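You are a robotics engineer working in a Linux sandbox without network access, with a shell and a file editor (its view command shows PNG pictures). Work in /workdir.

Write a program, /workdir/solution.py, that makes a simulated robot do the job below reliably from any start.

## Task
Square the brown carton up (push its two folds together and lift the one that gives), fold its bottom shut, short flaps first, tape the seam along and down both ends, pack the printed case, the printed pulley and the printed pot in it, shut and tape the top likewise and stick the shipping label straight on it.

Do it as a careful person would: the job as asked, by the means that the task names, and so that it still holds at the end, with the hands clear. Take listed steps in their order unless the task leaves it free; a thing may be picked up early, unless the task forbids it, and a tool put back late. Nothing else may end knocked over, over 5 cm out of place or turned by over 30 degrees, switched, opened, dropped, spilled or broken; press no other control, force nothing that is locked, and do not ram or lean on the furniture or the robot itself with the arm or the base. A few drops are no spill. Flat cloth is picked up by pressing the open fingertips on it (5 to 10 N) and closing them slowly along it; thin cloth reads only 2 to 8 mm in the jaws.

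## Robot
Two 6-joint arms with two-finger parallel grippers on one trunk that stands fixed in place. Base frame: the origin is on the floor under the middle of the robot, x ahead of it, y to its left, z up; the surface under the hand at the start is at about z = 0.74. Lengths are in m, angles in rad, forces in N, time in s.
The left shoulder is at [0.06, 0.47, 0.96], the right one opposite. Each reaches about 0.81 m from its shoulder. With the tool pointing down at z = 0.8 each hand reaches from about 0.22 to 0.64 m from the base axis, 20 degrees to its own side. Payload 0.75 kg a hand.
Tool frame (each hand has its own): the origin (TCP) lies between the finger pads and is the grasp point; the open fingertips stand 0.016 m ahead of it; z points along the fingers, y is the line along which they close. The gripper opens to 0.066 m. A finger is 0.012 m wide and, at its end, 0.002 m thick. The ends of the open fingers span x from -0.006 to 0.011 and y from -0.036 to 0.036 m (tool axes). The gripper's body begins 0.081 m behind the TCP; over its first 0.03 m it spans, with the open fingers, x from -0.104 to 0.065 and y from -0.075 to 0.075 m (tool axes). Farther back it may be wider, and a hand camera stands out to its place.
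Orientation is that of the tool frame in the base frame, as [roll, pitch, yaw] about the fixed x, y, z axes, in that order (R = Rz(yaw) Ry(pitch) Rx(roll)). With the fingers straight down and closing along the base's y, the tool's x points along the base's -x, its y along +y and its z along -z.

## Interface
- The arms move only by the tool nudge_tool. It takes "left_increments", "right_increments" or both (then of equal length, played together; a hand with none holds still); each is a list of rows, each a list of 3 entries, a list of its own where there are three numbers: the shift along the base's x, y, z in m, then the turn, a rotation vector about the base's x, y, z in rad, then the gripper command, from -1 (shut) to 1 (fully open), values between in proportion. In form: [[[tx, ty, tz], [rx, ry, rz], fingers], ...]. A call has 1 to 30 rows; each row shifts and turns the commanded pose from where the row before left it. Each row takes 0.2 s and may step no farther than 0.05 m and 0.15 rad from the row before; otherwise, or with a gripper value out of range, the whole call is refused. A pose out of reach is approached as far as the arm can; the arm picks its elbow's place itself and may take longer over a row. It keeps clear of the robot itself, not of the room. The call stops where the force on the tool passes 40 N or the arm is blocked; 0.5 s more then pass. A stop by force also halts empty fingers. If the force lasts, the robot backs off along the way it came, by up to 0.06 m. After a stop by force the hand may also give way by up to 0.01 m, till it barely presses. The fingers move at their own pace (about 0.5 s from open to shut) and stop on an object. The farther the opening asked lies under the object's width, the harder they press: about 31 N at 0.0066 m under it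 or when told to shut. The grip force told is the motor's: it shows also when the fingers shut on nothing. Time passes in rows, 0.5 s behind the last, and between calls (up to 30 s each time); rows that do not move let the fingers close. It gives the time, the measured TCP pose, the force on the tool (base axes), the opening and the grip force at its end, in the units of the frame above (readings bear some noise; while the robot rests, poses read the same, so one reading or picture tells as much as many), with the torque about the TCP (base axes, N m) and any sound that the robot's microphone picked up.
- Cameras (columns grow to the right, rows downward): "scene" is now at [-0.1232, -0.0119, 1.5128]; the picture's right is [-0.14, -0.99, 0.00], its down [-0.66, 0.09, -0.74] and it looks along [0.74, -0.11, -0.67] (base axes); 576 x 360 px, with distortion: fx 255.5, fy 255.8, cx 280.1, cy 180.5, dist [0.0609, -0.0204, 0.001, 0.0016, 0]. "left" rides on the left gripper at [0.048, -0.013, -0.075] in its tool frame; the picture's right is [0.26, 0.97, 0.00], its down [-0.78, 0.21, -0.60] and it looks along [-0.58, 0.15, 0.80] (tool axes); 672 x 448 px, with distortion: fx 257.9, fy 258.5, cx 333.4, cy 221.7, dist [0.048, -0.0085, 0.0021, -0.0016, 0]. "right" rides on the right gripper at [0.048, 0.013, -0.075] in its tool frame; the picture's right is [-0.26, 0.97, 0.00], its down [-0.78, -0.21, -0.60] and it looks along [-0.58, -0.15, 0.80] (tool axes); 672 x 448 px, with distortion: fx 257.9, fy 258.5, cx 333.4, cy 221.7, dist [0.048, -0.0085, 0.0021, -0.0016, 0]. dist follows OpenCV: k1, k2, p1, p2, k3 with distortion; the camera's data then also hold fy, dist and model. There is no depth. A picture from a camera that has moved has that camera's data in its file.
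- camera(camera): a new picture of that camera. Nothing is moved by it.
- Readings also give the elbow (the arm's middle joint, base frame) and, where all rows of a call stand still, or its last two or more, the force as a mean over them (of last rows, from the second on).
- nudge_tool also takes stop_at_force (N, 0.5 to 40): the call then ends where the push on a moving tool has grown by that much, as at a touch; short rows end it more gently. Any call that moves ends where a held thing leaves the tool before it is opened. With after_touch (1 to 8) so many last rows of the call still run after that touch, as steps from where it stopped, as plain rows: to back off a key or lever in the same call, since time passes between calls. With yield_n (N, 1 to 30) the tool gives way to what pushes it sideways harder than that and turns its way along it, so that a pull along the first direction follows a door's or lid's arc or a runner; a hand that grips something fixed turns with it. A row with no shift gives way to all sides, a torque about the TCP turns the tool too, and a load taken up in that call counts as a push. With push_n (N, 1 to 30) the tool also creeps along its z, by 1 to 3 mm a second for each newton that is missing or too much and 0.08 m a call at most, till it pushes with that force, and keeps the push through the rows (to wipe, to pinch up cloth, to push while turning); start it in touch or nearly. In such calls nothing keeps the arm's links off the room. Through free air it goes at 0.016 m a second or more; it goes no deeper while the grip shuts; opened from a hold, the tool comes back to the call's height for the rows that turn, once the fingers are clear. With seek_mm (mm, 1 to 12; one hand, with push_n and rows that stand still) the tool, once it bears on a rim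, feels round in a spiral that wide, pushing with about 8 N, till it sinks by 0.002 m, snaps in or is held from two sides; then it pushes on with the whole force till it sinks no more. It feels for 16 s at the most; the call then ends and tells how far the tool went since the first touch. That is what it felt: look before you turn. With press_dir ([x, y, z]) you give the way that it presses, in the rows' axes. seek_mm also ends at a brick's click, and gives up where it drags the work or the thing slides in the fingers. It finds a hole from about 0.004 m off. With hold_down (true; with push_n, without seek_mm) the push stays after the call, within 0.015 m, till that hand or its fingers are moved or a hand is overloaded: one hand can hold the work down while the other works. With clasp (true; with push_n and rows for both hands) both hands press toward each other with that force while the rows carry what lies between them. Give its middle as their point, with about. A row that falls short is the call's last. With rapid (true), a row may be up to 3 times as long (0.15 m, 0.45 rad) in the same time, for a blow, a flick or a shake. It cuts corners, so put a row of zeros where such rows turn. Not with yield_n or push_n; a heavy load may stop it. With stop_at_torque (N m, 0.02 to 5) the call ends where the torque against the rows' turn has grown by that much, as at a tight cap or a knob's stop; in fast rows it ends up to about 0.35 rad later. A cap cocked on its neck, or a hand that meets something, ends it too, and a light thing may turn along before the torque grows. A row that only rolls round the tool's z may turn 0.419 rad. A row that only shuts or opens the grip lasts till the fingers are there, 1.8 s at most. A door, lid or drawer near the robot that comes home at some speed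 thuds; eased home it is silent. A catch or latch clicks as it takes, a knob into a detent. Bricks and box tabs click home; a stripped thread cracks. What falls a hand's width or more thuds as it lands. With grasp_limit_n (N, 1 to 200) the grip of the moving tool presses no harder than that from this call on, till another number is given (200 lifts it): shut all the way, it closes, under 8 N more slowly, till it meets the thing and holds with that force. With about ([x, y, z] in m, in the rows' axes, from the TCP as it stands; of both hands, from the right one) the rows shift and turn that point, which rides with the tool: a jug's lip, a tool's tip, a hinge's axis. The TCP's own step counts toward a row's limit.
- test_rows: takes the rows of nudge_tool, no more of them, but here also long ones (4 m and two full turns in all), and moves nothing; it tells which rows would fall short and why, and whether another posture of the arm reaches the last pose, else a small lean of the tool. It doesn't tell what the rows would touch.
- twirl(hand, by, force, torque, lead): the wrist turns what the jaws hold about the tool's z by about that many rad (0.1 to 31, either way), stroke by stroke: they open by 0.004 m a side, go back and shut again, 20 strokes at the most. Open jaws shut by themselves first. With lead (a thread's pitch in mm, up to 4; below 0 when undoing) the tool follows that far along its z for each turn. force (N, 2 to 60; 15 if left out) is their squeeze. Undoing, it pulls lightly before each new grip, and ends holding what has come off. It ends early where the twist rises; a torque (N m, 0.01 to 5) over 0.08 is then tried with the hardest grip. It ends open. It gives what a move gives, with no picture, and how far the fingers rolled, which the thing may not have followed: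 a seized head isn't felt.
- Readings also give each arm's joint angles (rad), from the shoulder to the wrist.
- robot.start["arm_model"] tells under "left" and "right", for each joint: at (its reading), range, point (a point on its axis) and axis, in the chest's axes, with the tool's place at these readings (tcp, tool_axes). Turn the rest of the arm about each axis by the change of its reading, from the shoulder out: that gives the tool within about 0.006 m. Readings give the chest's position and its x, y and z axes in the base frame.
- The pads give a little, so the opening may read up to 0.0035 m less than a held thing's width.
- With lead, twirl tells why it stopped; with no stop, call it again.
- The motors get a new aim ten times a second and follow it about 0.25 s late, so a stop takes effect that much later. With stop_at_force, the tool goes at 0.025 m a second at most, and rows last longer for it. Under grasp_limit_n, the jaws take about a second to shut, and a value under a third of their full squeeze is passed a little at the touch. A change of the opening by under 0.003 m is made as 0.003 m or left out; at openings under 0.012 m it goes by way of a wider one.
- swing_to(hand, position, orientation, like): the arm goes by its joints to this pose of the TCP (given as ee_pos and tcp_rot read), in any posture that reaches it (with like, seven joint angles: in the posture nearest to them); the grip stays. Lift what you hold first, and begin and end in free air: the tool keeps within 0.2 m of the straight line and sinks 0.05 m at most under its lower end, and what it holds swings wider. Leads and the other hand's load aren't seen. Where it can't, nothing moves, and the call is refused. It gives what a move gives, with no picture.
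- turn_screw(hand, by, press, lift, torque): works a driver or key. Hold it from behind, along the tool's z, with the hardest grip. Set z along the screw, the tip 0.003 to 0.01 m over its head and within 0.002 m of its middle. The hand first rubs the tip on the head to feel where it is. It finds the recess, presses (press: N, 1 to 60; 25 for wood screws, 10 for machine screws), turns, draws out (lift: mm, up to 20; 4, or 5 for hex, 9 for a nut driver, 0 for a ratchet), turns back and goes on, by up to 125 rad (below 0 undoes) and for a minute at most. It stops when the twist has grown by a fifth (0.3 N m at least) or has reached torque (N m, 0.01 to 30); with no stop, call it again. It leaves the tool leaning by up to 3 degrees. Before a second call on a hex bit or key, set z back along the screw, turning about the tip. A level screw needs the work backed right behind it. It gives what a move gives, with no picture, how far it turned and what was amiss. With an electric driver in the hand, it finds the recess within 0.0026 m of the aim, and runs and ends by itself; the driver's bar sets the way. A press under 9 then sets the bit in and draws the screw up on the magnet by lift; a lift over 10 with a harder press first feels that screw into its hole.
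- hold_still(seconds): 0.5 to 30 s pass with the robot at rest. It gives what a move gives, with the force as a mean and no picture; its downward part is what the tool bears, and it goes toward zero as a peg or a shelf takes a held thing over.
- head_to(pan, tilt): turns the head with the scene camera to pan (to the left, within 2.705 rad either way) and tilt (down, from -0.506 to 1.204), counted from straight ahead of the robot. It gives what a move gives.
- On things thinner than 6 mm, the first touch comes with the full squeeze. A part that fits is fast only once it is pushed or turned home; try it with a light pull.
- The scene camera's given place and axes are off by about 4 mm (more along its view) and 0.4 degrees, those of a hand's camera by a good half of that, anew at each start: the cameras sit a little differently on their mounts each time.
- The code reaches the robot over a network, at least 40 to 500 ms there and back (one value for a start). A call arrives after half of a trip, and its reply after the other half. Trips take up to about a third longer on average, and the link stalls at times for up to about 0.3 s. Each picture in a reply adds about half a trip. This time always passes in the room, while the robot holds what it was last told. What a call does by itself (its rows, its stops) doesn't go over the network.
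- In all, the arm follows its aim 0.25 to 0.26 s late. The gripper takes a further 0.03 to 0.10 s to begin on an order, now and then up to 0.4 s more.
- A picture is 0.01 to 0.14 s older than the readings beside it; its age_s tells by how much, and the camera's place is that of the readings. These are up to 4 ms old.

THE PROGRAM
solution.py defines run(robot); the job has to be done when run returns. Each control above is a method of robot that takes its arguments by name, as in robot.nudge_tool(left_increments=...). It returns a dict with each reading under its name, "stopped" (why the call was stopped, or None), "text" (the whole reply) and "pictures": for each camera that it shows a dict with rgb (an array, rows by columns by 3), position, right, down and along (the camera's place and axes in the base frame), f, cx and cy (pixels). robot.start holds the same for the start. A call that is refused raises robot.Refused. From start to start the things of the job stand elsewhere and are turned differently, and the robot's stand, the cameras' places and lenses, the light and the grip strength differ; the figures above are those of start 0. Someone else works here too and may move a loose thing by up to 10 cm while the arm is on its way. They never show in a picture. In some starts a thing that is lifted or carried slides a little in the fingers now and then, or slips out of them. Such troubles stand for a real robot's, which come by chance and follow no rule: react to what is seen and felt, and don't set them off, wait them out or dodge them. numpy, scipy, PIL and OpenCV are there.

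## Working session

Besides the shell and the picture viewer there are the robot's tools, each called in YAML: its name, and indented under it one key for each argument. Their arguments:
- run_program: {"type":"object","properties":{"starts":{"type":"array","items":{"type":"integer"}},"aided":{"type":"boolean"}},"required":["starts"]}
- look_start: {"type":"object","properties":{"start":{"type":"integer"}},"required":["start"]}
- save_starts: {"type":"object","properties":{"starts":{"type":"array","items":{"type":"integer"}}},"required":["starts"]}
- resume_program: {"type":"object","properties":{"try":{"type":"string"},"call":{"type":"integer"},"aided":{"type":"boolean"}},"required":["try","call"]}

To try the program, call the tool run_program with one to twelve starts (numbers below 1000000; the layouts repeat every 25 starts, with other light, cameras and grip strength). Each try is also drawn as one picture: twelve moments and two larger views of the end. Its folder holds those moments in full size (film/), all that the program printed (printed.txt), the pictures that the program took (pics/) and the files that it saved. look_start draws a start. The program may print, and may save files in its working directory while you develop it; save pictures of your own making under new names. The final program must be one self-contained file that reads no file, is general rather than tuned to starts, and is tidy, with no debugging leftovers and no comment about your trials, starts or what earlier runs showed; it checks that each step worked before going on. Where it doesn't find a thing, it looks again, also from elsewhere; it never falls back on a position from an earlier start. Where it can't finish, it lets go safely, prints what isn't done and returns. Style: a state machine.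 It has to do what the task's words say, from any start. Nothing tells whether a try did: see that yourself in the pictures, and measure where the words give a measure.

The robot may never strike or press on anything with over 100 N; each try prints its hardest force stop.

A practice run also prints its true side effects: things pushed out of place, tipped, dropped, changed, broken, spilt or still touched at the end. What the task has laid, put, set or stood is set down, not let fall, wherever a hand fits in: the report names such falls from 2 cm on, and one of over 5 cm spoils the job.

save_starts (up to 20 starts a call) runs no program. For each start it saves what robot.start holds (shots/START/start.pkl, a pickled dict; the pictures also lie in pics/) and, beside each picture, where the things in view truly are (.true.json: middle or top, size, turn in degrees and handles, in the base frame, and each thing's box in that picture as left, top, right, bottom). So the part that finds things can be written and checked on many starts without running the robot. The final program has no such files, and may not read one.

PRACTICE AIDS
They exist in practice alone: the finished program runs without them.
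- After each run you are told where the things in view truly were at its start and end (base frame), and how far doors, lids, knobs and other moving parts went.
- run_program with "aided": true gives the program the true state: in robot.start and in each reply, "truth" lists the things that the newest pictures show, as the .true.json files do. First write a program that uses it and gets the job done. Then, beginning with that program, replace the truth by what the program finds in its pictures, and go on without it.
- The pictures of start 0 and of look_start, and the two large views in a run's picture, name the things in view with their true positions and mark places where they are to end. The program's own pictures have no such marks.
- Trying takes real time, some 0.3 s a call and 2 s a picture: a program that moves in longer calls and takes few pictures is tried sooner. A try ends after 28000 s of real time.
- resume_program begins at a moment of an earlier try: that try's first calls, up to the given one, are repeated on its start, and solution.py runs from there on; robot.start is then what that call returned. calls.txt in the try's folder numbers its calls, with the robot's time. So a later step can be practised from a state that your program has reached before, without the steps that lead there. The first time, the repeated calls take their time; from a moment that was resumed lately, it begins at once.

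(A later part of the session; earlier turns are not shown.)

View /tmp/v1.png

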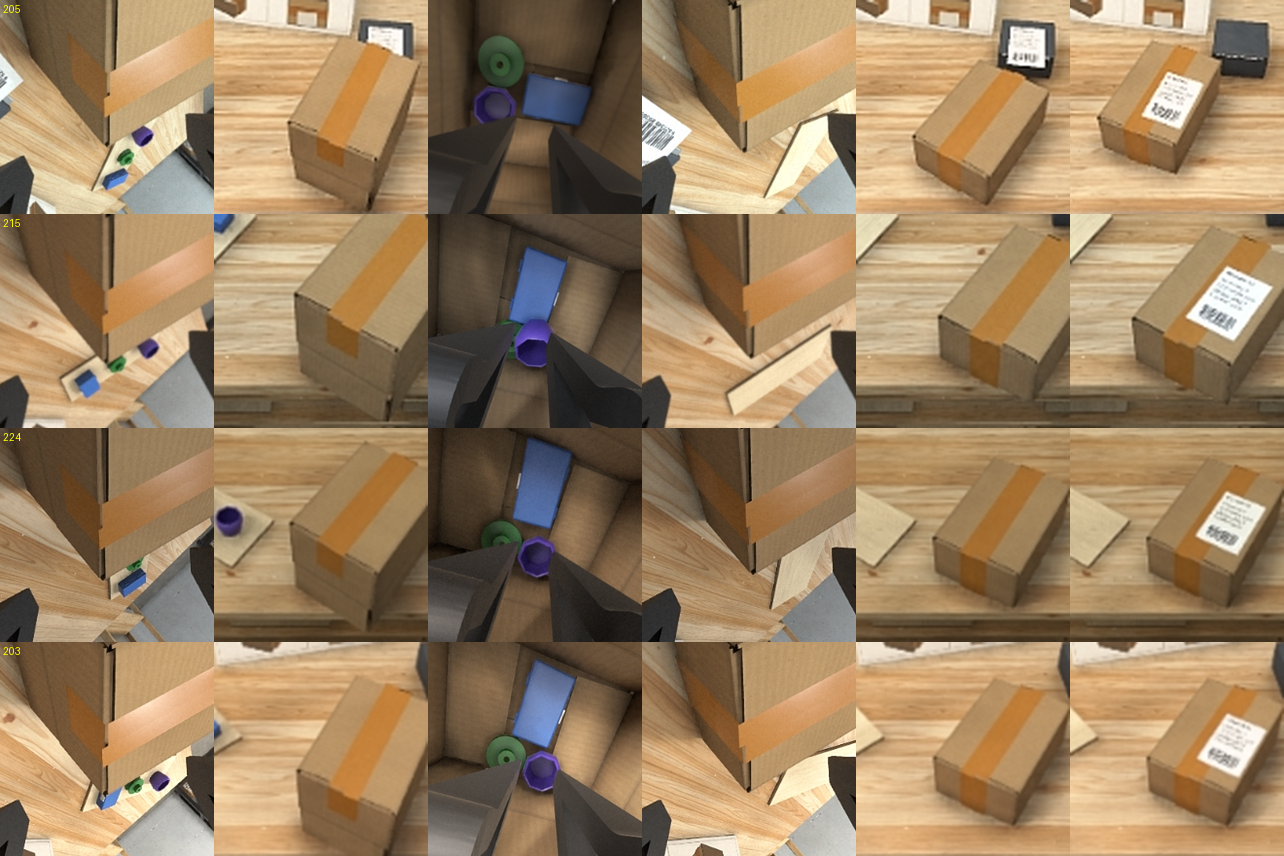

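View /tmp/v2.png

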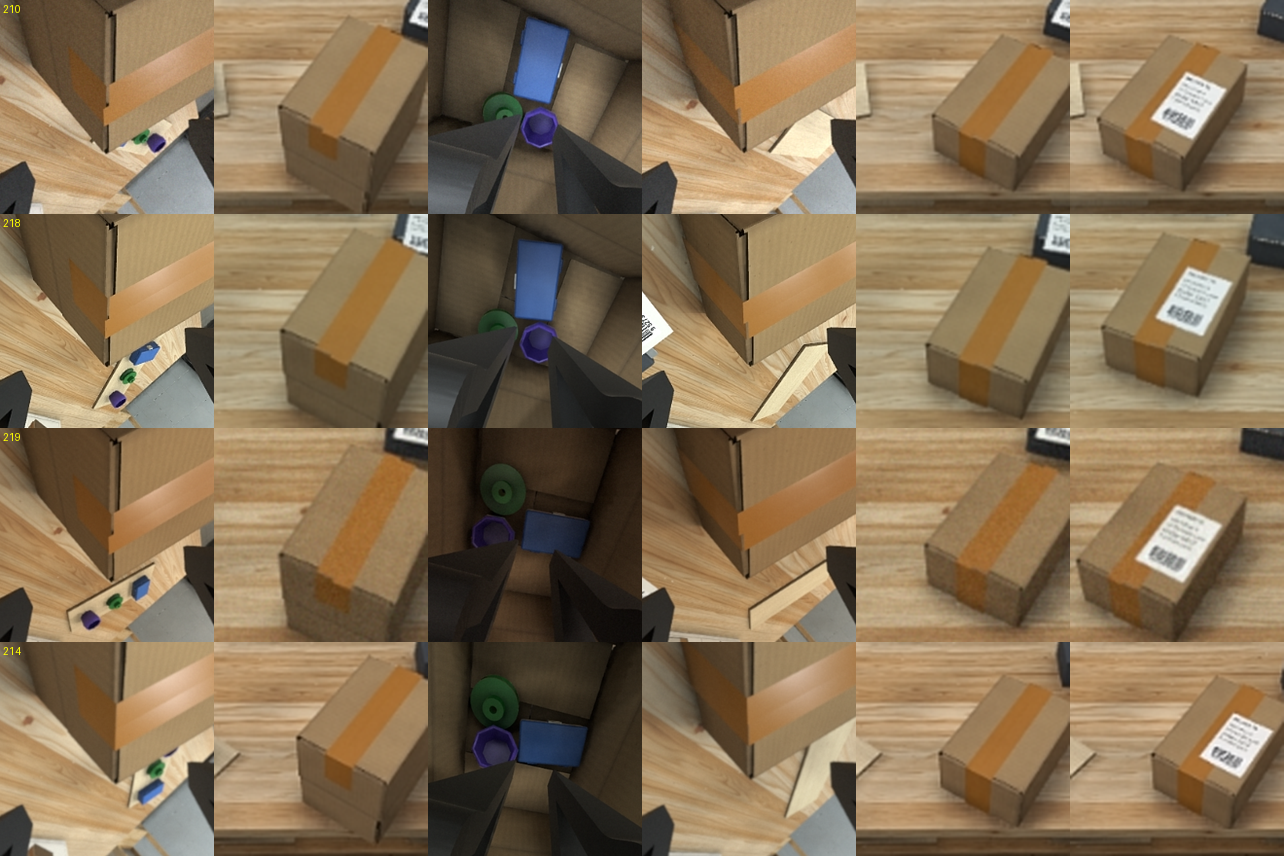

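run_program:
  starts: [200,201,202,204,206,207,208,209,211,212,213,216]

```text
start 200: the program ran to its end; ended at 971 s after 662 calls; force stops 1, the hardest at 40 N; side effects: pc label is still touched; picture: runs/147_start200/film.png
truly, at the start (base frame, m): brown carton middle [0.429, -0.052, 0.742], turned -85.0 degrees; printed case middle [0.451, 0.306, 0.763], turned -117.0 degrees; brown carton inside top [0.385, -0.055, 0.818], turned -85.0 degrees; printed pulley middle [0.53, 0.253, 0.764], turned -123.0 degrees; printed pot middle [0.609, 0.201, 0.769], turned -123.0 degrees; shipping label middle [0.61, -0.303, 0.815], turned -103.0 degrees; brown carton front bottom flap middle [0.341, -0.059, 0.742], turned to 0.0 degrees (shut 90.0, open 0.0); brown carton left bottom flap middle [0.342, -0.023, 0.748], turned to 0.0 degrees (shut 90.0, open 0.0); brown carton back bottom flap middle [0.353, -0.208, 0.751], turned to 0.0 degrees (shut 90.0, open 0.0); brown carton left wall middle [0.426, -0.017, 0.748], turned to 2.0 degrees (shut 90.0, open 0.0); brown carton back wall middle [0.441, -0.201, 0.751], turned to 178.0 degrees (shut 90.0, open 0.0); brown carton left top flap middle [0.511, -0.01, 0.748], turned to 0.0 degrees (shut 90.0, open 0.0); brown carton front top flap middle [0.518, -0.044, 0.742], turned to 0.0 degrees (shut 90.0, open 0.0); brown carton back top flap middle [0.53, -0.194, 0.751], turned to 0.0 degrees (shut 90.0, open 0.0); parts board middle [0.53, 0.253, 0.744], turned -123.0 degrees; label feeder middle [0.636, -0.309, 0.777], turned -103.0 degrees
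truly, at the end (base frame, m): brown carton middle [0.395, -0.143, 0.792], turned 150.0 degrees; shipping label middle [0.347, -0.484, 1.109], turned -69.0 degrees; red tape gun middle [0.496, -0.501, 0.769], turned 3.0 degrees
truly, parts that move: brown carton front bottom flap turns from 90 (shut) to 0 (open) degrees: 0 at the start, -4.5 to 90.4 on the way, 90.1 at the end; brown carton left bottom flap turns from 90 (shut) to 0 (open) degrees: 0 at the start, 0 to 172 on the way, 89.8 at the end; brown carton back bottom flap turns from 90 (shut) to 0 (open) degrees: 0 at the start, -7 to 90.4 on the way, 90.1 at the end; brown carton left wall turns from 90 (shut) to 0 (open) degrees: 2 at the start, 2 to 135 on the way, 87.5 at the end; brown carton back wall turns from 90 (shut) to 0 (open) degrees: 178 at the start, 45 to 178 on the way, 92.5 at the end; brown carton left top flap turns from 90 (shut) to 0 (open) degrees: 0 at the start, 0 to 172 on the way, 90.5 at the end; brown carton front top flap turns from 90 (shut) to 0 (open) degrees: 0 at the start, -0.6 to 90.4 on the way, 90.3 at the end; brown carton back top flap turns from 90 (shut) to 0 (open) degrees: 0 at the start, -0.6 to 90.4 on the way, 90.3 at the end
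take_label: an arm was stopped: stopped in row 10 (right hand): the force on the tool passed its limit at 40 N (the readings are from after the stop); the commanded pose is now the measured one
take_label: the label is not on its feeder
take_label: the label is not on its feeder
take_label: the right arm cannot reach there
take_label: the right arm cannot reach there
take_label: the right arm cannot reach there
take_label: the right arm cannot reach there
take_label: the right arm cannot reach there
take_label: the right arm cannot reach there
take_label: the right arm cannot reach there
take_label: the right arm cannot reach there
take_label: the right arm cannot reach there
take_label: the right arm cannot reach there
take_label: the right arm cannot reach there
take_label: the right arm cannot reach there
take_label: the right arm cannot reach there
Not done: stick the label on.

start 201: the program ran to its end; ended at 897 s after 539 calls; force stops 0; side effects: none; picture: runs/147_start201/film.png
truly, at the start (base frame, m): printed case middle [0.542, 0.395, 0.763], turned -153.0 degrees; brown carton inside top [0.407, -0.016, 0.818], turned -88.0 degrees; printed pulley middle [0.576, 0.306, 0.764], turned -159.0 degrees; printed pot middle [0.609, 0.218, 0.769], turned -159.0 degrees; shipping label middle [0.654, -0.294, 0.815], turned -97.0 degrees; brown carton back bottom flap middle [0.368, -0.168, 0.751], turned to 0.0 degrees (shut 90.0, open 0.0); brown carton front bottom flap middle [0.363, -0.018, 0.742], turned to 0.0 degrees (shut 90.0, open 0.0); brown carton left bottom flap middle [0.366, 0.017, 0.748], turned to 0.0 degrees (shut 90.0, open 0.0); brown carton back wall middle [0.457, -0.165, 0.751], turned to 178.0 degrees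 (shut 90.0, open 0.0); brown carton left wall middle [0.451, 0.02, 0.748], turned to 2.0 degrees (shut 90.0, open 0.0); brown carton back top flap middle [0.546, -0.162, 0.751], turned to 0.0 degrees (shut 90.0, open 0.0); brown carton front top flap middle [0.541, -0.012, 0.742], turned to 0.0 degrees (shut 90.0, open 0.0); brown carton left top flap middle [0.535, 0.023, 0.748], turned to 0.0 degrees (shut 90.0, open 0.0)
truly, at the end (base frame, m): brown carton middle [0.38, -0.117, 0.792], turned 150.0 degrees; shipping label middle [0.394, -0.07, 0.845], turned -121.0 degrees; red tape gun middle [0.49, -0.463, 0.769], turned 7.0 degrees
truly, parts that move: brown carton back bottom flap turns from 90 (shut) to 0 (open) degrees: 0 at the start, -8.6 to 91.3 on the way, 90.4 at the end; brown carton front bottom flap turns from 90 (shut) to 0 (open) degrees: 0 at the start, -2.5 to 91.4 on the way, 90.6 at the end; brown carton left bottom flap turns from 90 (shut) to 0 (open) degrees: 0 at the start, -2.3 to 172 on the way, 95.4 at the end; brown carton back wall turns from 90 (shut) to 0 (open) degrees: 178 at the start, 45 to 178 on the way, 90.6 at the end; brown carton left wall turns from 90 (shut) to 0 (open) degrees: 2 at the start, 2 to 135 on the way, 89.4 at the end; brown carton back top flap turns from 90 (shut) to 0 (open) degrees: 0 at the start, -0.1 to 90.7 on the way, 90.5 at the end; brown carton front top flap turns from 90 (shut) to 0 (open) degrees: 0 at the start, -0.9 to 90.6 on the way, 90.6 at the end; brown carton left top flap turns from 90 (shut) to 0 (open) degrees: 0 at the start, 0 to 172 on the way, 95 at the end

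start 202: the program ran to its end; ended at 982 s after 524 calls; force stops 0; side effects: none; picture: runs/147_start202/film.png
truly, at the start (base frame, m): brown carton middle [0.49, 0.021, 0.742], turned -107.0 degrees; printed case middle [0.533, 0.338, 0.763], turned -109.0 degrees; brown carton inside top [0.448, 0.034, 0.818], turned -107.0 degrees; printed pulley middle [0.618, 0.297, 0.764], turned -115.0 degrees; printed pot middle [0.704, 0.256, 0.769], turned -116.0 degrees; shipping label middle [0.664, -0.221, 0.815], turned -66.0 degrees; brown carton back bottom flap middle [0.361, -0.096, 0.751], turned to 0.0 degrees (shut 90.0, open 0.0); brown carton left bottom flap middle [0.42, 0.08, 0.748], turned to 0.0 degrees (shut 90.0, open 0.0); brown carton back wall middle [0.446, -0.122, 0.751], turned to 178.0 degrees (shut 90.0, open 0.0); brown carton front bottom flap middle [0.405, 0.047, 0.742], turned to 0.0 degrees (shut 90.0, open 0.0); brown carton left wall middle [0.501, 0.054, 0.748], turned to 2.0 degrees (shut 90.0, open 0.0); brown carton back top flap middle [0.53, -0.149, 0.751], turned to 0.0 degrees (shut 90.0, open 0.0); parts board middle [0.618, 0.297, 0.744], turned -116.0 degrees; brown carton left top flap middle [0.582, 0.029, 0.748], turned to 0.0 degrees (shut 90.0, open 0.0); brown carton front top flap middle [0.575, -0.006, 0.742], turned to 0.0 degrees (shut 90.0, open 0.0)
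truly, at the end (base frame, m): brown carton middle [0.384, -0.155, 0.792], turned 155.0 degrees; shipping label middle [0.384, -0.103, 0.845], turned -116.0 degrees; red tape gun middle [0.47, -0.418, 0.769], turned -5.0 degrees
truly, parts that move: brown carton back bottom flap turns from 90 (shut) to 0 (open) degrees: 0 at the start, -6.8 to 90.5 on the way, 90.1 at the end; brown carton left bottom flap turns from 90 (shut) to 0 (open) degrees: 0 at the start, 0 to 172 on the way, 89.8 at the end; brown carton back wall turns from 90 (shut) to 0 (open) degrees: 178 at the start, 45 to 178 on the way, 92.3 at the end; brown carton front bottom flap turns from 90 (shut) to 0 (open) degrees: 0 at the start, -2.2 to 90.6 on the way, 90 at the end; brown carton left wall turns from 90 (shut) to 0 (open) degrees: 2 at the start, 2 to 135 on the way, 87.7 at the end; brown carton back top flap turns from 90 (shut) to 0 (open) degrees: 0 at the start, -0.4 to 90.5 on the way, 90.3 at the end; brown carton left top flap turns from 90 (shut) to 0 (open) degrees: 0 at the start, 0 to 172 on the way, 95.4 at the end; brown carton front top flap turns from 90 (shut) to 0 (open) degrees: 0 at the start, -0.5 to 90.4 on the way, 90.1 at the end

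start 204: the program ran to its end; ended at 1004 s after 554 calls; force stops 0; side effects: none; picture: runs/147_start204/film.png
truly, at the start (base frame, m): brown carton middle [0.431, -0.067, 0.742], turned -106.0 degrees; printed case middle [0.461, 0.16, 0.763], turned -84.0 degrees; brown carton inside top [0.388, -0.055, 0.818], turned -106.0 degrees; printed pulley middle [0.556, 0.16, 0.764], turned -90.0 degrees; printed pot middle [0.651, 0.16, 0.769], turned -90.0 degrees; shipping label middle [0.61, -0.289, 0.815], turned -94.0 degrees; brown carton back wall middle [0.39, -0.211, 0.751], turned to 178.0 degrees (shut 90.0, open 0.0); brown carton back bottom flap middle [0.305, -0.187, 0.751], turned to 0.0 degrees (shut 90.0, open 0.0); brown carton back top flap middle [0.476, -0.235, 0.751], turned to 0.0 degrees (shut 90.0, open 0.0); brown carton front bottom flap middle [0.345, -0.043, 0.742], turned to 0.0 degrees (shut 90.0, open 0.0); brown carton left wall middle [0.44, -0.033, 0.748], turned to 2.0 degrees (shut 90.0, open 0.0); brown carton left bottom flap middle [0.358, -0.01, 0.748], turned to 0.0 degrees (shut 90.0, open 0.0); brown carton front top flap middle [0.516, -0.091, 0.742], turned to 0.0 degrees (shut 90.0, open 0.0); brown carton left top flap middle [0.522, -0.056, 0.748], turned to 0.0 degrees (shut 90.0, open 0.0); parts board middle [0.556, 0.16, 0.744], turned -90.0 degrees; label feeder middle [0.636, -0.291, 0.777], turned -94.0 degrees
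truly, at the end (base frame, m): brown carton middle [0.38, -0.13, 0.792], turned 150.0 degrees; shipping label middle [0.387, -0.082, 0.845], turned -120.0 degrees; red tape gun middle [0.465, -0.474, 0.769], turned 6.0 degrees
truly, parts that move: brown carton back wall turns from 90 (shut) to 0 (open) degrees: 178 at the start, 45 to 178 on the way, 91.8 at the end; brown carton back bottom flap turns from 90 (shut) to 0 (open) degrees: 0 at the start, -7.8 to 90.8 on the way, 90.1 at the end; brown carton back top flap turns from 90 (shut) to 0 (open) degrees: 0 at the start, -0.1 to 90.4 on the way, 90.2 at the end; brown carton front bottom flap turns from 90 (shut) to 0 (open) degrees: 0 at the start, -1.6 to 90.9 on the way, 90.3 at the end; brown carton left wall turns from 90 (shut) to 0 (open) degrees: 2 at the start, 2 to 135 on the way, 88.2 at the end; brown carton left bottom flap turns from 90 (shut) to 0 (open) degrees: 0 at the start, 0 to 172 on the way, 91.6 at the end; brown carton front top flap turns from 90 (shut) to 0 (open) degrees: 0 at the start, -1.5 to 90.4 on the way, 90.4 at the end; brown carton left top flap turns from 90 (shut) to 0 (open) degrees: 0 at the start, 0 to 172 on the way, 92.4 at the end

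start 206: the program ran to its end; ended at 1572 s after 1048 calls; force stops 0; side effects: none; picture: runs/147_start206/film.png
truly, at the start (base frame, m): brown carton middle [0.372, -0.018, 0.742], turned 6.0 degrees; printed case middle [0.364, 0.386, 0.763], turned -105.0 degrees; brown carton inside top [0.377, -0.062, 0.818], turned 6.0 degrees; printed pulley middle [0.452, 0.352, 0.764], turned -111.0 degrees; printed pot middle [0.541, 0.318, 0.769], turned -111.0 degrees; shipping label middle [0.616, -0.233, 0.815], turned -81.0 degrees; brown carton left bottom flap middle [0.346, -0.106, 0.748], turned to 0.0 degrees (shut 90.0, open 0.0); brown carton front bottom flap middle [0.381, -0.106, 0.742], turned to 0.0 degrees (shut 90.0, open 0.0); brown carton left wall middle [0.337, -0.021, 0.748], turned to 2.0 degrees (shut 90.0, open 0.0); parts board middle [0.452, 0.352, 0.744], turned -111.0 degrees; brown carton left top flap middle [0.329, 0.064, 0.748], turned to 0.0 degrees (shut 90.0, open 0.0); brown carton back bottom flap middle [0.53, -0.091, 0.751], turned to 0.0 degrees (shut 90.0, open 0.0); brown carton front top flap middle [0.364, 0.071, 0.742], turned to 0.0 degrees (shut 90.0, open 0.0); brown carton back wall middle [0.521, -0.003, 0.751], turned to 178.0 degrees (shut 90.0, open 0.0); brown carton back top flap middle [0.513, 0.086, 0.751], turned to 0.0 degrees (shut 90.0, open 0.0); label feeder middle [0.642, -0.228, 0.777], turned -81.0 degrees
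truly, at the end (base frame, m): brown carton middle [0.388, -0.149, 0.792], turned 150.0 degrees; shipping label middle [0.395, -0.097, 0.845], turned -121.0 degrees; red tape gun middle [0.479, -0.472, 0.769], turned 15.0 degrees; parts board middle [0.452, 0.352, 0.744], turned -111.0 degrees
truly, parts that move: brown carton left bottom flap turns from 90 (shut) to 0 (open) degrees: 0 at the start, 0 to 172 on the way, 89.8 at the end; brown carton front bottom flap turns from 90 (shut) to 0 (open) degrees: 0 at the start, -3.9 to 90.4 on the way, 90.1 at the end; brown carton left wall turns from 90 (shut) to 0 (open) degrees: 2 at the start, 2 to 135 on the way, 88.3 at the end; brown carton left top flap turns from 90 (shut) to 0 (open) degrees: 0 at the start, 0 to 172 on the way, 94.1 at the end; brown carton back bottom flap turns from 90 (shut) to 0 (open) degrees: 0 at the start, -7.5 to 90.4 on the way, 90.1 at the end; brown carton front top flap turns from 90 (shut) to 0 (open) degrees: 0 at the start, -1.5 to 90.4 on the way, 89.6 at the end; brown carton back wall turns from 90 (shut) to 0 (open) degrees: 178 at the start, 45 to 178 on the way, 91.7 at the end; brown carton back top flap turns from 90 (shut) to 0 (open) degrees: 0 at the start, 0 to 90.5 on the way, 90.4 at the end

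start 207: the program ran to its end; ended at 1139 s after 780 calls; force stops 0; side effects: none; picture: runs/147_start207/film.png
truly, at the start (base frame, m): printed case middle [0.617, 0.389, 0.763], turned 178.0 degrees; brown carton inside top [0.419, -0.081, 0.818], turned -96.0 degrees; printed pulley middle [0.604, 0.295, 0.764], turned 172.0 degrees; printed pot middle [0.591, 0.201, 0.769], turned 172.0 degrees; shipping label middle [0.611, -0.298, 0.815], turned -94.0 degrees; brown carton left bottom flap middle [0.383, -0.042, 0.748], turned to 0.0 degrees (shut 90.0, open 0.0); brown carton front bottom flap middle [0.375, -0.076, 0.742], turned to 0.0 degrees (shut 90.0, open 0.0); brown carton back bottom flap middle [0.358, -0.225, 0.751], turned to 0.0 degrees (shut 90.0, open 0.0); brown carton left wall middle [0.467, -0.051, 0.748], turned to 2.0 degrees (shut 90.0, open 0.0); brown carton back wall middle [0.446, -0.235, 0.751], turned to 178.0 degrees (shut 90.0, open 0.0); brown carton left top flap middle [0.552, -0.061, 0.748], turned to 0.0 degrees (shut 90.0, open 0.0); brown carton front top flap middle [0.552, -0.096, 0.742], turned to 0.0 degrees (shut 90.0, open 0.0); brown carton back top flap middle [0.535, -0.245, 0.751], turned to 0.0 degrees (shut 90.0, open 0.0); label feeder middle [0.636, -0.299, 0.777], turned -94.0 degrees
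truly, at the end (base frame, m): brown carton middle [0.379, -0.129, 0.792], turned 151.0 degrees; shipping label middle [0.387, -0.077, 0.845], turned -117.0 degrees; red tape gun middle [0.511, -0.508, 0.769], turned 19.0 degrees
truly, parts that move: brown carton left bottom flap turns from 90 (shut) to 0 (open) degrees: 0 at the start, 0 to 172 on the way, 89.8 at the end; brown carton front bottom flap turns from 90 (shut) to 0 (open) degrees: 0 at the start, -3 to 90.5 on the way, 90.1 at the end; brown carton back bottom flap turns from 90 (shut) to 0 (open) degrees: 0 at the start, -6.1 to 90.4 on the way, 90.1 at the end; brown carton left wall turns from 90 (shut) to 0 (open) degrees: 2 at the start, 2 to 135 on the way, 87.8 at the end; brown carton back wall turns from 90 (shut) to 0 (open) degrees: 178 at the start, 45 to 178 on the way, 92.2 at the end; brown carton left top flap turns from 90 (shut) to 0 (open) degrees: 0 at the start, 0 to 172 on the way, 92.3 at the end; brown carton front top flap turns from 90 (shut) to 0 (open) degrees: 0 at the start, -0.1 to 90.4 on the way, 90.1 at the end; brown carton back top flap turns from 90 (shut) to 0 (open) degrees: 0 at the start, -1.1 to 90.4 on the way, 90.2 at the end

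start 208: the program ran to its end; ended at 965 s after 527 calls; force stops 0; side effects: none; picture: runs/147_start208/film.png
truly, at the start (base frame, m): brown carton middle [0.448, -0.03, 0.742], turned -89.0 degrees; printed case middle [0.431, 0.183, 0.763], turned -50.0 degrees; brown carton inside top [0.403, -0.03, 0.818], turned -89.0 degrees; printed pulley middle [0.51, 0.235, 0.764], turned -56.0 degrees; printed pot middle [0.589, 0.288, 0.769], turned -56.0 degrees; shipping label middle [0.626, -0.307, 0.815], turned -112.0 degrees; brown carton back bottom flap middle [0.361, -0.181, 0.751], turned to 0.0 degrees (shut 90.0, open 0.0); brown carton back wall middle [0.45, -0.179, 0.751], turned to 178.0 degrees (shut 90.0, open 0.0); brown carton front bottom flap middle [0.359, -0.031, 0.742], turned to 0.0 degrees (shut 90.0, open 0.0); brown carton back top flap middle [0.538, -0.178, 0.751], turned to 0.0 degrees (shut 90.0, open 0.0); brown carton left bottom flap middle [0.363, 0.005, 0.748], turned to 0.0 degrees (shut 90.0, open 0.0); brown carton left wall middle [0.447, 0.006, 0.748], turned to 2.0 degrees (shut 90.0, open 0.0); brown carton front top flap middle [0.537, -0.028, 0.742], turned to 0.0 degrees (shut 90.0, open 0.0); parts board middle [0.51, 0.235, 0.744], turned -56.0 degrees; brown carton left top flap middle [0.532, 0.007, 0.748], turned to 0.0 degrees (shut 90.0, open 0.0); label feeder middle [0.65, -0.317, 0.777], turned -112.0 degrees
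truly, at the end (base frame, m): brown carton middle [0.395, -0.134, 0.792], turned 148.0 degrees; shipping label middle [0.405, -0.089, 0.845], turned -123.0 degrees; red tape gun middle [0.47, -0.506, 0.769], turned 8.0 degrees
truly, parts that move: brown carton back bottom flap turns from 90 (shut) to 0 (open) degrees: 0 at the start, -7.4 to 90.5 on the way, 90.1 at the end; brown carton back wall turns from 90 (shut) to 0 (open) degrees: 178 at the start, 45 to 178 on the way, 91.2 at the end; brown carton front bottom flap turns from 90 (shut) to 0 (open) degrees: 0 at the start, -1.8 to 90.5 on the way, 90.1 at the end; brown carton back top flap turns from 90 (shut) to 0 (open) degrees: 0 at the start, 0 to 90.7 on the way, 90.4 at the end; brown carton left bottom flap turns from 90 (shut) to 0 (open) degrees: 0 at the start, 0 to 172 on the way, 89.8 at the end; brown carton left wall turns from 90 (shut) to 0 (open) degrees: 2 at the start, 2 to 135 on the way, 88.8 at the end; brown carton front top flap turns from 90 (shut) to 0 (open) degrees: 0 at the start, 0 to 90.7 on the way, 90.6 at the end; brown carton left top flap turns from 90 (shut) to 0 (open) degrees: 0 at the start, 0 to 172 on the way, 96.6 at the end

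start 209: the program ran to its end; ended at 887 s after 541 calls; force stops 1, the hardest at 40 N; side effects: none; picture: runs/147_start209/film.png
truly, at the start (base frame, m): brown carton middle [0.394, -0.103, 0.742], turned -89.0 degrees; printed case middle [0.413, 0.246, 0.763], turned -13.0 degrees; brown carton inside top [0.35, -0.104, 0.818], turned -89.0 degrees; printed pulley middle [0.444, 0.335, 0.764], turned -19.0 degrees; printed pot middle [0.474, 0.425, 0.769], turned -19.0 degrees; shipping label middle [0.663, -0.28, 0.815], turned -104.0 degrees; brown carton left bottom flap middle [0.309, -0.069, 0.748], turned to 0.0 degrees (shut 90.0, open 0.0); brown carton front bottom flap middle [0.305, -0.104, 0.742], turned to 0.0 degrees (shut 90.0, open 0.0); brown carton left wall middle [0.394, -0.068, 0.748], turned to 2.0 degrees (shut 90.0, open 0.0); brown carton back bottom flap middle [0.307, -0.254, 0.751], turned to 0.0 degrees (shut 90.0, open 0.0); brown carton left top flap middle [0.479, -0.067, 0.748], turned to 0.0 degrees (shut 90.0, open 0.0); brown carton back wall middle [0.396, -0.253, 0.751], turned to 178.0 degrees (shut 90.0, open 0.0); brown carton front top flap middle [0.483, -0.102, 0.742], turned to 0.0 degrees (shut 90.0, open 0.0); brown carton back top flap middle [0.485, -0.252, 0.751], turned to 0.0 degrees (shut 90.0, open 0.0); parts board middle [0.444, 0.335, 0.744], turned -19.0 degrees
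truly, at the end (base frame, m): brown carton middle [0.4, -0.163, 0.792], turned 151.0 degrees; shipping label middle [0.41, -0.114, 0.845], turned -118.0 degrees; red tape gun middle [0.493, -0.448, 0.769], turned 10.0 degrees; parts board middle [0.444, 0.335, 0.744], turned -19.0 degrees
truly, parts that move: brown carton left bottom flap turns from 90 (shut) to 0 (open) degrees: 0 at the start, 0 to 172 on the way, 89.8 at the end; brown carton front bottom flap turns from 90 (shut) to 0 (open) degrees: 0 at the start, -2.5 to 90.5 on the way, 90.1 at the end; brown carton left wall turns from 90 (shut) to 0 (open) degrees: 2 at the start, 2 to 135 on the way, 87.4 at the end; brown carton back bottom flap turns from 90 (shut) to 0 (open) degrees: 0 at the start, -8.6 to 90.5 on the way, 90.1 at the end; brown carton left top flap turns from 90 (shut) to 0 (open) degrees: 0 at the start, 0 to 172 on the way, 94.4 at the end; brown carton back wall turns from 90 (shut) to 0 (open) degrees: 178 at the start, 45 to 178 on the way, 92.6 at the end; brown carton front top flap turns from 90 (shut) to 0 (open) degrees: 0 at the start, -1 to 90.4 on the way, 90.4 at the end; brown carton back top flap turns from 90 (shut) to 0 (open) degrees: 0 at the start, -0.5 to 90.4 on the way, 90.2 at the end
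pick_part: the case is not under the hand

start 211: the program ran to its end; ended at 809 s after 515 calls; force stops 0; side effects: none; picture: runs/147_start211/film.png
truly, at the start (base frame, m): brown carton middle [0.369, -0.047, 0.742], turned -83.0 degrees; printed case middle [0.399, 0.246, 0.763], turned -71.0 degrees; brown carton inside top [0.325, -0.052, 0.818], turned -83.0 degrees; printed pulley middle [0.491, 0.268, 0.764], turned -77.0 degrees; printed pot middle [0.583, 0.29, 0.769], turned -77.0 degrees; shipping label middle [0.557, -0.312, 0.815], turned -107.0 degrees; brown carton left bottom flap middle [0.281, -0.023, 0.748], turned to 0.0 degrees (shut 90.0, open 0.0); brown carton front bottom flap middle [0.281, -0.058, 0.742], turned to 0.0 degrees (shut 90.0, open 0.0); brown carton back bottom flap middle [0.301, -0.207, 0.751], turned to 0.0 degrees (shut 90.0, open 0.0); brown carton left wall middle [0.365, -0.012, 0.748], turned to 2.0 degrees (shut 90.0, open 0.0); brown carton back wall middle [0.389, -0.195, 0.751], turned to 178.0 degrees (shut 90.0, open 0.0); brown carton left top flap middle [0.449, -0.001, 0.748], turned to 0.0 degrees (shut 90.0, open 0.0); brown carton front top flap middle [0.458, -0.035, 0.742], turned to 0.0 degrees (shut 90.0, open 0.0); parts board middle [0.491, 0.268, 0.744], turned -77.0 degrees; brown carton back top flap middle [0.477, -0.184, 0.751], turned to 0.0 degrees (shut 90.0, open 0.0)
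truly, at the end (base frame, m): brown carton middle [0.39, -0.137, 0.792], turned 151.0 degrees; shipping label middle [0.396, -0.084, 0.845], turned -117.0 degrees; red tape gun middle [0.442, -0.513, 0.769], turned 3.0 degrees
truly, parts that move: brown carton left bottom flap turns from 90 (shut) to 0 (open) degrees: 0 at the start, 0 to 172 on the way, 94.4 at the end; brown carton front bottom flap turns from 90 (shut) to 0 (open) degrees: 0 at the start, -2.2 to 91.2 on the way, 90.5 at the end; brown carton back bottom flap turns from 90 (shut) to 0 (open) degrees: 0 at the start, -6.2 to 90.9 on the way, 90.2 at the end; brown carton left wall turns from 90 (shut) to 0 (open) degrees: 2 at the start, 2 to 135 on the way, 88.6 at the end; brown carton back wall turns from 90 (shut) to 0 (open) degrees: 178 at the start, 45 to 178 on the way, 91.4 at the end; brown carton left top flap turns from 90 (shut) to 0 (open) degrees: 0 at the start, 0 to 172 on the way, 95.6 at the end; brown carton front top flap turns from 90 (shut) to 0 (open) degrees: 0 at the start, -1.6 to 90.7 on the way, 90.6 at the end; brown carton back top flap turns from 90 (shut) to 0 (open) degrees: 0 at the start, -1.6 to 90.7 on the way, 90.4 at the end

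start 212: the program ran to its end; ended at 926 s after 539 calls; force stops 0; side effects: none; picture: runs/147_start212/film.png
truly, at the start (base frame, m): printed case middle [0.42, 0.242, 0.763], turned -52.0 degrees; brown carton inside top [0.43, -0.074, 0.818], turned -115.0 degrees; printed pulley middle [0.5, 0.291, 0.764], turned -58.0 degrees; printed pot middle [0.581, 0.341, 0.769], turned -58.0 degrees; shipping label middle [0.598, -0.322, 0.815], turned -92.0 degrees; brown carton back bottom flap middle [0.325, -0.19, 0.751], turned to 0.0 degrees (shut 90.0, open 0.0); brown carton back wall middle [0.406, -0.229, 0.751], turned to 178.0 degrees (shut 90.0, open 0.0); brown carton front bottom flap middle [0.39, -0.055, 0.742], turned to 0.0 degrees (shut 90.0, open 0.0); brown carton left bottom flap middle [0.409, -0.025, 0.748], turned to 0.0 degrees (shut 90.0, open 0.0); brown carton left wall middle [0.485, -0.062, 0.748], turned to 2.0 degrees (shut 90.0, open 0.0); brown carton back top flap middle [0.486, -0.267, 0.751], turned to 0.0 degrees (shut 90.0, open 0.0); brown carton front top flap middle [0.55, -0.132, 0.742], turned to 0.0 degrees (shut 90.0, open 0.0); brown carton left top flap middle [0.562, -0.098, 0.748], turned to 0.0 degrees (shut 90.0, open 0.0); label feeder middle [0.624, -0.323, 0.777], turned -92.0 degrees
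truly, at the end (base frame, m): brown carton middle [0.387, -0.14, 0.792], turned 149.0 degrees; shipping label middle [0.399, -0.089, 0.845], turned -119.0 degrees; red tape gun middle [0.433, -0.513, 0.769], turned 0.0 degrees
truly, parts that move: brown carton back bottom flap turns from 90 (shut) to 0 (open) degrees: 0 at the start, -5.6 to 90.6 on the way, 90.1 at the end; brown carton back wall turns from 90 (shut) to 0 (open) degrees: 178 at the start, 45 to 178 on the way, 92.2 at the end; brown carton front bottom flap turns from 90 (shut) to 0 (open) degrees: 0 at the start, -2 to 90.7 on the way, 90.2 at the end; brown carton left bottom flap turns from 90 (shut) to 0 (open) degrees: 0 at the start, -1.4 to 172 on the way, 89.9 at the end; brown carton left wall turns from 90 (shut) to 0 (open) degrees: 2 at the start, 2 to 135 on the way, 87.8 at the end; brown carton back top flap turns from 90 (shut) to 0 (open) degrees: 0 at the start, -0.6 to 90.5 on the way, 90.3 at the end; brown carton front top flap turns from 90 (shut) to 0 (open) degrees: 0 at the start, -3.4 to 90.5 on the way, 90.4 at the end; brown carton left top flap turns from 90 (shut) to 0 (open) degrees: 0 at the start, 0 to 172 on the way, 95.4 at the end

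start 213: the program ran to its end; ended at 880 s after 526 calls; force stops 0; side effects: none; picture: runs/147_start213/film.png
truly, at the start (base frame, m): brown carton middle [0.439, -0.042, 0.742], turned -91.0 degrees; printed case middle [0.345, 0.264, 0.763], turned -98.0 degrees; brown carton inside top [0.394, -0.041, 0.818], turned -91.0 degrees; printed pulley middle [0.437, 0.24, 0.764], turned -104.0 degrees; printed pot middle [0.529, 0.216, 0.769], turned -105.0 degrees; shipping label middle [0.614, -0.248, 0.815], turned -102.0 degrees; brown carton back bottom flap middle [0.347, -0.19, 0.751], turned to 0.0 degrees (shut 90.0, open 0.0); brown carton front bottom flap middle [0.35, -0.04, 0.742], turned to 0.0 degrees (shut 90.0, open 0.0); brown carton left bottom flap middle [0.355, -0.005, 0.748], turned to 0.0 degrees (shut 90.0, open 0.0); brown carton back wall middle [0.436, -0.191, 0.751], turned to 178.0 degrees (shut 90.0, open 0.0); brown carton left wall middle [0.44, -0.007, 0.748], turned to 2.0 degrees (shut 90.0, open 0.0); parts board middle [0.437, 0.24, 0.744], turned -105.0 degrees; brown carton back top flap middle [0.524, -0.193, 0.751], turned to 0.0 degrees (shut 90.0, open 0.0); brown carton front top flap middle [0.528, -0.044, 0.742], turned to 0.0 degrees (shut 90.0, open 0.0); brown carton left top flap middle [0.525, -0.008, 0.748], turned to 0.0 degrees (shut 90.0, open 0.0); label feeder middle [0.64, -0.253, 0.777], turned -102.0 degrees
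truly, at the end (base frame, m): brown carton middle [0.381, -0.167, 0.792], turned 149.0 degrees; shipping label middle [0.39, -0.115, 0.845], turned -122.0 degrees; red tape gun middle [0.432, -0.457, 0.769], turned -11.0 degrees; brown carton front top flap middle [0.401, -0.134, 0.843], turned to 90.4 degrees (shut 90.0, open 0.0)
truly, parts that move: brown carton back bottom flap turns from 90 (shut) to 0 (open) degrees: 0 at the start, -5.6 to 90.6 on the way, 90.1 at the end; brown carton front bottom flap turns from 90 (shut) to 0 (open) degrees: 0 at the start, -1.5 to 90.8 on the way, 90.2 at the end; brown carton left bottom flap turns from 90 (shut) to 0 (open) degrees: 0 at the start, 0 to 172 on the way, 89.9 at the end; brown carton back wall turns from 90 (shut) to 0 (open) degrees: 178 at the start, 45 to 178 on the way, 91.7 at the end; brown carton left wall turns from 90 (shut) to 0 (open) degrees: 2 at the start, 2 to 135 on the way, 88.3 at the end; brown carton back top flap turns from 90 (shut) to 0 (open) degrees: 0 at the start, -1 to 90.4 on the way, 90.2 at the end; brown carton front top flap turns from 90 (shut) to 0 (open) degrees: 0 at the start, -1.7 to 90.5 on the way, 90.4 at the end; brown carton left top flap turns from 90 (shut) to 0 (open) degrees: 0 at the start, 0 to 172 on the way, 91.2 at the end

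start 216: the program ran to its end; ended at 995 s after 605 calls; force stops 1, the hardest at 40 N; side effects: none; picture: runs/147_start216/film.png
truly, at the start (base frame, m): brown carton middle [0.377, -0.08, 0.742], turned -107.0 degrees; printed case middle [0.445, 0.197, 0.763], turned 55.0 degrees; brown carton inside top [0.334, -0.066, 0.818], turned -107.0 degrees; printed pulley middle [0.373, 0.259, 0.764], turned 49.0 degrees; printed pot middle [0.302, 0.322, 0.769], turned 49.0 degrees; shipping label middle [0.559, -0.331, 0.815], turned -90.0 degrees; brown carton back wall middle [0.332, -0.223, 0.751], turned to 178.0 degrees (shut 90.0, open 0.0); brown carton left wall middle [0.387, -0.046, 0.748], turned to 2.0 degrees (shut 90.0, open 0.0); brown carton front bottom flap middle [0.292, -0.053, 0.742], turned to 0.0 degrees (shut 90.0, open 0.0); brown carton back bottom flap middle [0.247, -0.196, 0.751], turned to 0.0 degrees (shut 90.0, open 0.0); brown carton left bottom flap middle [0.306, -0.021, 0.748], turned to 0.0 degrees (shut 90.0, open 0.0); parts board middle [0.373, 0.259, 0.744], turned 49.0 degrees; brown carton front top flap middle [0.462, -0.106, 0.742], turned to 0.0 degrees (shut 90.0, open 0.0); brown carton left top flap middle [0.468, -0.071, 0.748], turned to 0.0 degrees (shut 90.0, open 0.0); brown carton back top flap middle [0.417, -0.249, 0.751], turned to 0.0 degrees (shut 90.0, open 0.0); label feeder middle [0.585, -0.331, 0.777], turned -90.0 degrees
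truly, at the end (base frame, m): brown carton middle [0.383, -0.126, 0.792], turned 150.0 degrees; shipping label middle [0.395, -0.078, 0.845], turned -122.0 degrees; red tape gun middle [0.445, -0.521, 0.769], turned 14.0 degrees
truly, parts that move: brown carton back wall turns from 90 (shut) to 0 (open) degrees: 178 at the start, 45 to 178 on the way, 92.5 at the end; brown carton left wall turns from 90 (shut) to 0 (open) degrees: 2 at the start, 2 to 135 on the way, 87.5 at the end; brown carton front bottom flap turns from 90 (shut) to 0 (open) degrees: 0 at the start, -1.5 to 90.6 on the way, 90.1 at the end; brown carton back bottom flap turns from 90 (shut) to 0 (open) degrees: 0 at the start, -6.8 to 90.4 on the way, 90.1 at the end; brown carton left bottom flap turns from 90 (shut) to 0 (open) degrees: 0 at the start, 0 to 172 on the way, 89.8 at the end; brown carton front top flap turns from 90 (shut) to 0 (open) degrees: 0 at the start, -2.1 to 90.4 on the way, 90.3 at the end; brown carton left top flap turns from 90 (shut) to 0 (open) degrees: 0 at the start, 0 to 172 on the way, 90.5 at the end; brown carton back top flap turns from 90 (shut) to 0 (open) degrees: 0 at the start, -0.8 to 90.4 on the way, 90.2 at the end
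take_gun: an arm was stopped: stopped in row 14 (right hand): the held thing left the tool; the commanded pose is now the measured one
right_gun: an arm was stopped: stopped in row 2 (right hand): the force on the tool passed its limit at 40 N (the readings are from after the stop); the commanded pose is now the measured one
```

View /workdir/runs/147_start200/film.png

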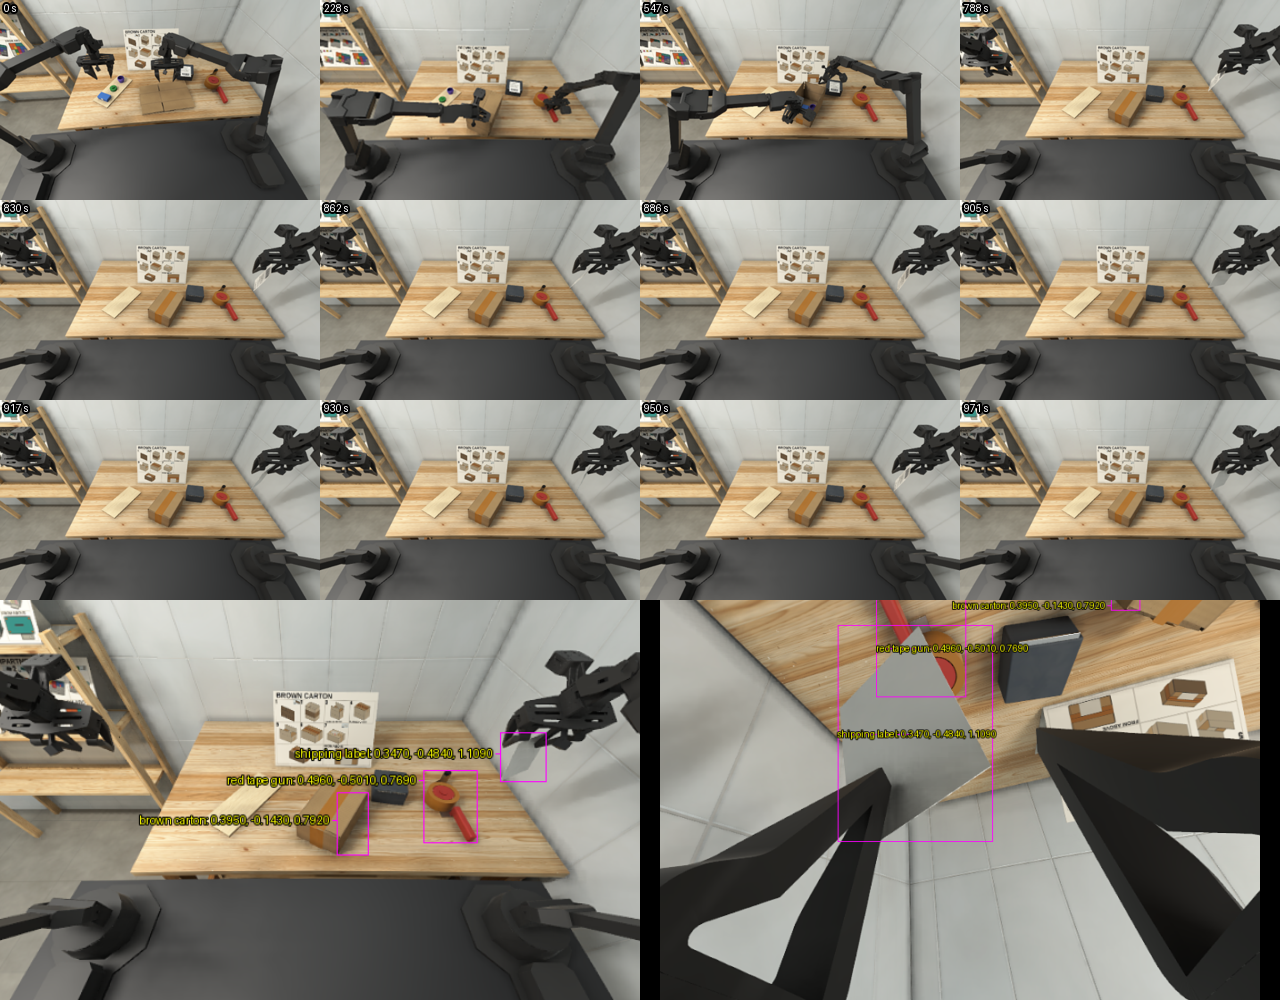

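```bash
cd /workdir; ls runs/147_start200/pics/*.png | xargs -n1 basename | sed 's/.png//' | tail -52 | tr '\n' ' '; echo; sed -n '525,570p' runs/147_start200/calls.txt | cut -c1-170; grep -n "def peeling_path" -B22 -A45 src/g_paths.py
```

```text
511_scene 513_right 519_scene 533_scene 534_scene 535_scene 537_right 545_scene 546_scene 547_scene 549_right 557_scene 558_scene 559_scene 567_scene 568_scene 569_scene 577_scene 578_scene 579_scene 587_scene 588_scene 589_scene 597_scene 598_scene 599_scene 607_scene 608_scene 609_scene 617_scene 618_scene 619_scene 627_scene 628_scene 629_scene 637_scene 638_scene 639_scene 647_scene 648_scene 649_scene 657_scene 658_scene 659_scene 667_scene 668_scene 669_scene 677_scene 678_scene 679_scene 687_scene 688_scene 
525 820.8 s camera
526 822.3 s nudge_tool
527 823.5 s nudge_tool
528 824.4 s nudge_tool
529 825.8 s nudge_tool
530 827.0 s nudge_tool
531 827.9 s nudge_tool
532 829.4 s nudge_tool
533 829.5 s camera
534 830.3 s camera
535 831.8 s camera
536 832.7 s nudge_tool
537 833.9 s nudge_tool
538 834.8 s nudge_tool
539 836.2 s nudge_tool
540 837.4 s nudge_tool
541 838.2 s nudge_tool
542 839.7 s nudge_tool
543 839.8 s camera
544 840.7 s camera
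545 842.6 s camera
546 843.5 s nudge_tool
547 844.8 s nudge_tool
548 845.6 s nudge_tool
549 847.0 s nudge_tool
550 848.3 s nudge_tool
551 849.1 s nudge_tool
552 850.6 s nudge_tool
553 850.7 s camera
554 851.7 s camera
555 853.5 s camera
556 854.4 s nudge_tool
557 855.6 s nudge_tool
558 856.5 s nudge_tool
559 857.9 s nudge_tool
560 859.2 s nudge_tool
561 860.0 s nudge_tool
562 861.5 s nudge_tool
563 861.6 s camera
564 862.5 s camera
565 864.3 s camera
566 865.2 s nudge_tool
567 866.5 s nudge_tool
568 867.3 s nudge_tool
569 868.8 s nudge_tool
570 870.0 s nudge_tool
291-            + over_lid(carton, -50, 50, (-0.01, 0.09, 0.04), (-0.01, 0.055, 0.025), (-0.01, 0.055, 0)))
292-
293-
294-def pinching(label, grasp, pitch, ahead=0.0, back=0.0, height=0.0):
295-    """The right hand on the near end of a label that lies at (middle, bearing); or so far from there.
296-
297-    grasp tells how many degrees askew the hand points, and to which side its camera stands.
298-    """
299-    (middle, yaw), (askew, roll) = label, grasp
300-    way, a = heading(yaw), rad(pitch)
301-    R = axes(way * np.cos(a) - Z * np.sin(a), roll * np.cross(Z, way))
302-    R = turn(way * np.sin(a) + Z * np.cos(a), rad(askew)) @ R
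303-    return tip_at(middle + (0.017 - LABEL_SIZE[0] / 2 + ahead) * way - back * R[:, 2] + height * Z, R)
304-
305-
306-LABEL_PLACE = vec(-0.008, -0.03, 0)       # on the right half of the lid, along the seam
307-
308-
309-def label_place(carton):
310-    return carton.lid + about_z(carton.yaw) @ LABEL_PLACE, carton.yaw
311-
312-
313:def peeling_path(label, grasp, pitch):
314-    return [pinching(label, grasp, pitch, *stage) for stage in (
315-        (0, 0.05, 0.12), (0, 0.05), (), (-0.03, 0, 0.02), (-0.05, 0, 0.07), (-0.05, 0, 0.17))]
316-
317-
318-def laying_path(place, grasp):
319-    """The hanging end lands first, and stays where it is while the hand sinks. Then the fingers draw out."""
320-    path = [pinching(place, grasp, *stage) for stage in (
321-        (20, 0.012, 0, 0.13), (-3, 0, 0, 0.11), (18, 0.014, 0, 0.065), (18, 0.014, 0, 0.05), (22, 0.005, 0, 0.03),
322-        (27, 0.001, 0, 0.014), (27, 0, 0.035, 0.008))]
323-    return path + [shifted(path[-1], 0.09 * heading(place[1] - np.pi / 2) + 0.06 * Z)]
324-
325-
326-def smoothing_path(carton):
327-    """The left fingertips come down on the label's far end, and stroke it down to and fro."""
328-    return over_lid(carton, -60, 50, *(LABEL_PLACE + np.array([
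329-        (0, 0.14, 0.1), (0.03, 0, 0.04), (0.03, 0, 0), (0.03, 0.014, 0), (-0.036, 0.014, 0), (-0.036, -0.014, 0),
330-        (0.036, -0.014, 0), (0.036, -0.014, 0.03), (0, 0.14, 0.1)])))
331-
332-
333-END = Carton.LENGTH / 2 + Carton.BOARD
334-# The roller's way: its place on the track, and the lean of the gun.
335-TAPE_WAY = (((-0.15, 0, 0.035), 6), ((-0.15, 0, -0.045), -2), ((-0.125, 0, 0.02), -2), ((0.035, 0, 0.012), 8),
336-            ((0.08, 0, 0.012), 47), ((0.13, 0, 0.012), 47), ((0.15, 0, -0.045), 56), ((0.15, 0, 0.05), 28))
337-
338-
339-# ---------------------------------------------------------------- plans
340-# A plan gives the points of the room that a piece of work takes up, and its (hand, path) pairs.
341-
342-def shape(*cartons):
343-    return np.vstack([carton.edges(0.04)[0] for carton in cartons])
344-
345-
346-def opening(carton, slide):
347-    shears = [carton.shear] + [s for s in (20, 45, 65, 85, 110, 135) if s > carton.shear]
348-    stages = [(carton.shear, 0.025, 0.09), (carton.shear, 0.025)] + [(s,) for s in shears]
349-    poses = [fold_poses(carton, slide, *stage) for stage in stages]
350-    tube = opened(carton, slide)
351-    return (shape(*(opened(carton, slide, shear) for shear in shears)),
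352-            [("left", [pose["left"] for pose in poses[:-2]]), ("right", [pose["right"] for pose in poses]),
353-             ("left", stand_path(tube, tube)[:4])])
354-
355-
356-def closing(carton, _):
357-    square = squared(carton)
358-    pushed = square.but(place=square.centre - 0.012 * square.u, yaw=square.yaw - 0.05)      # folding may leave it so
```

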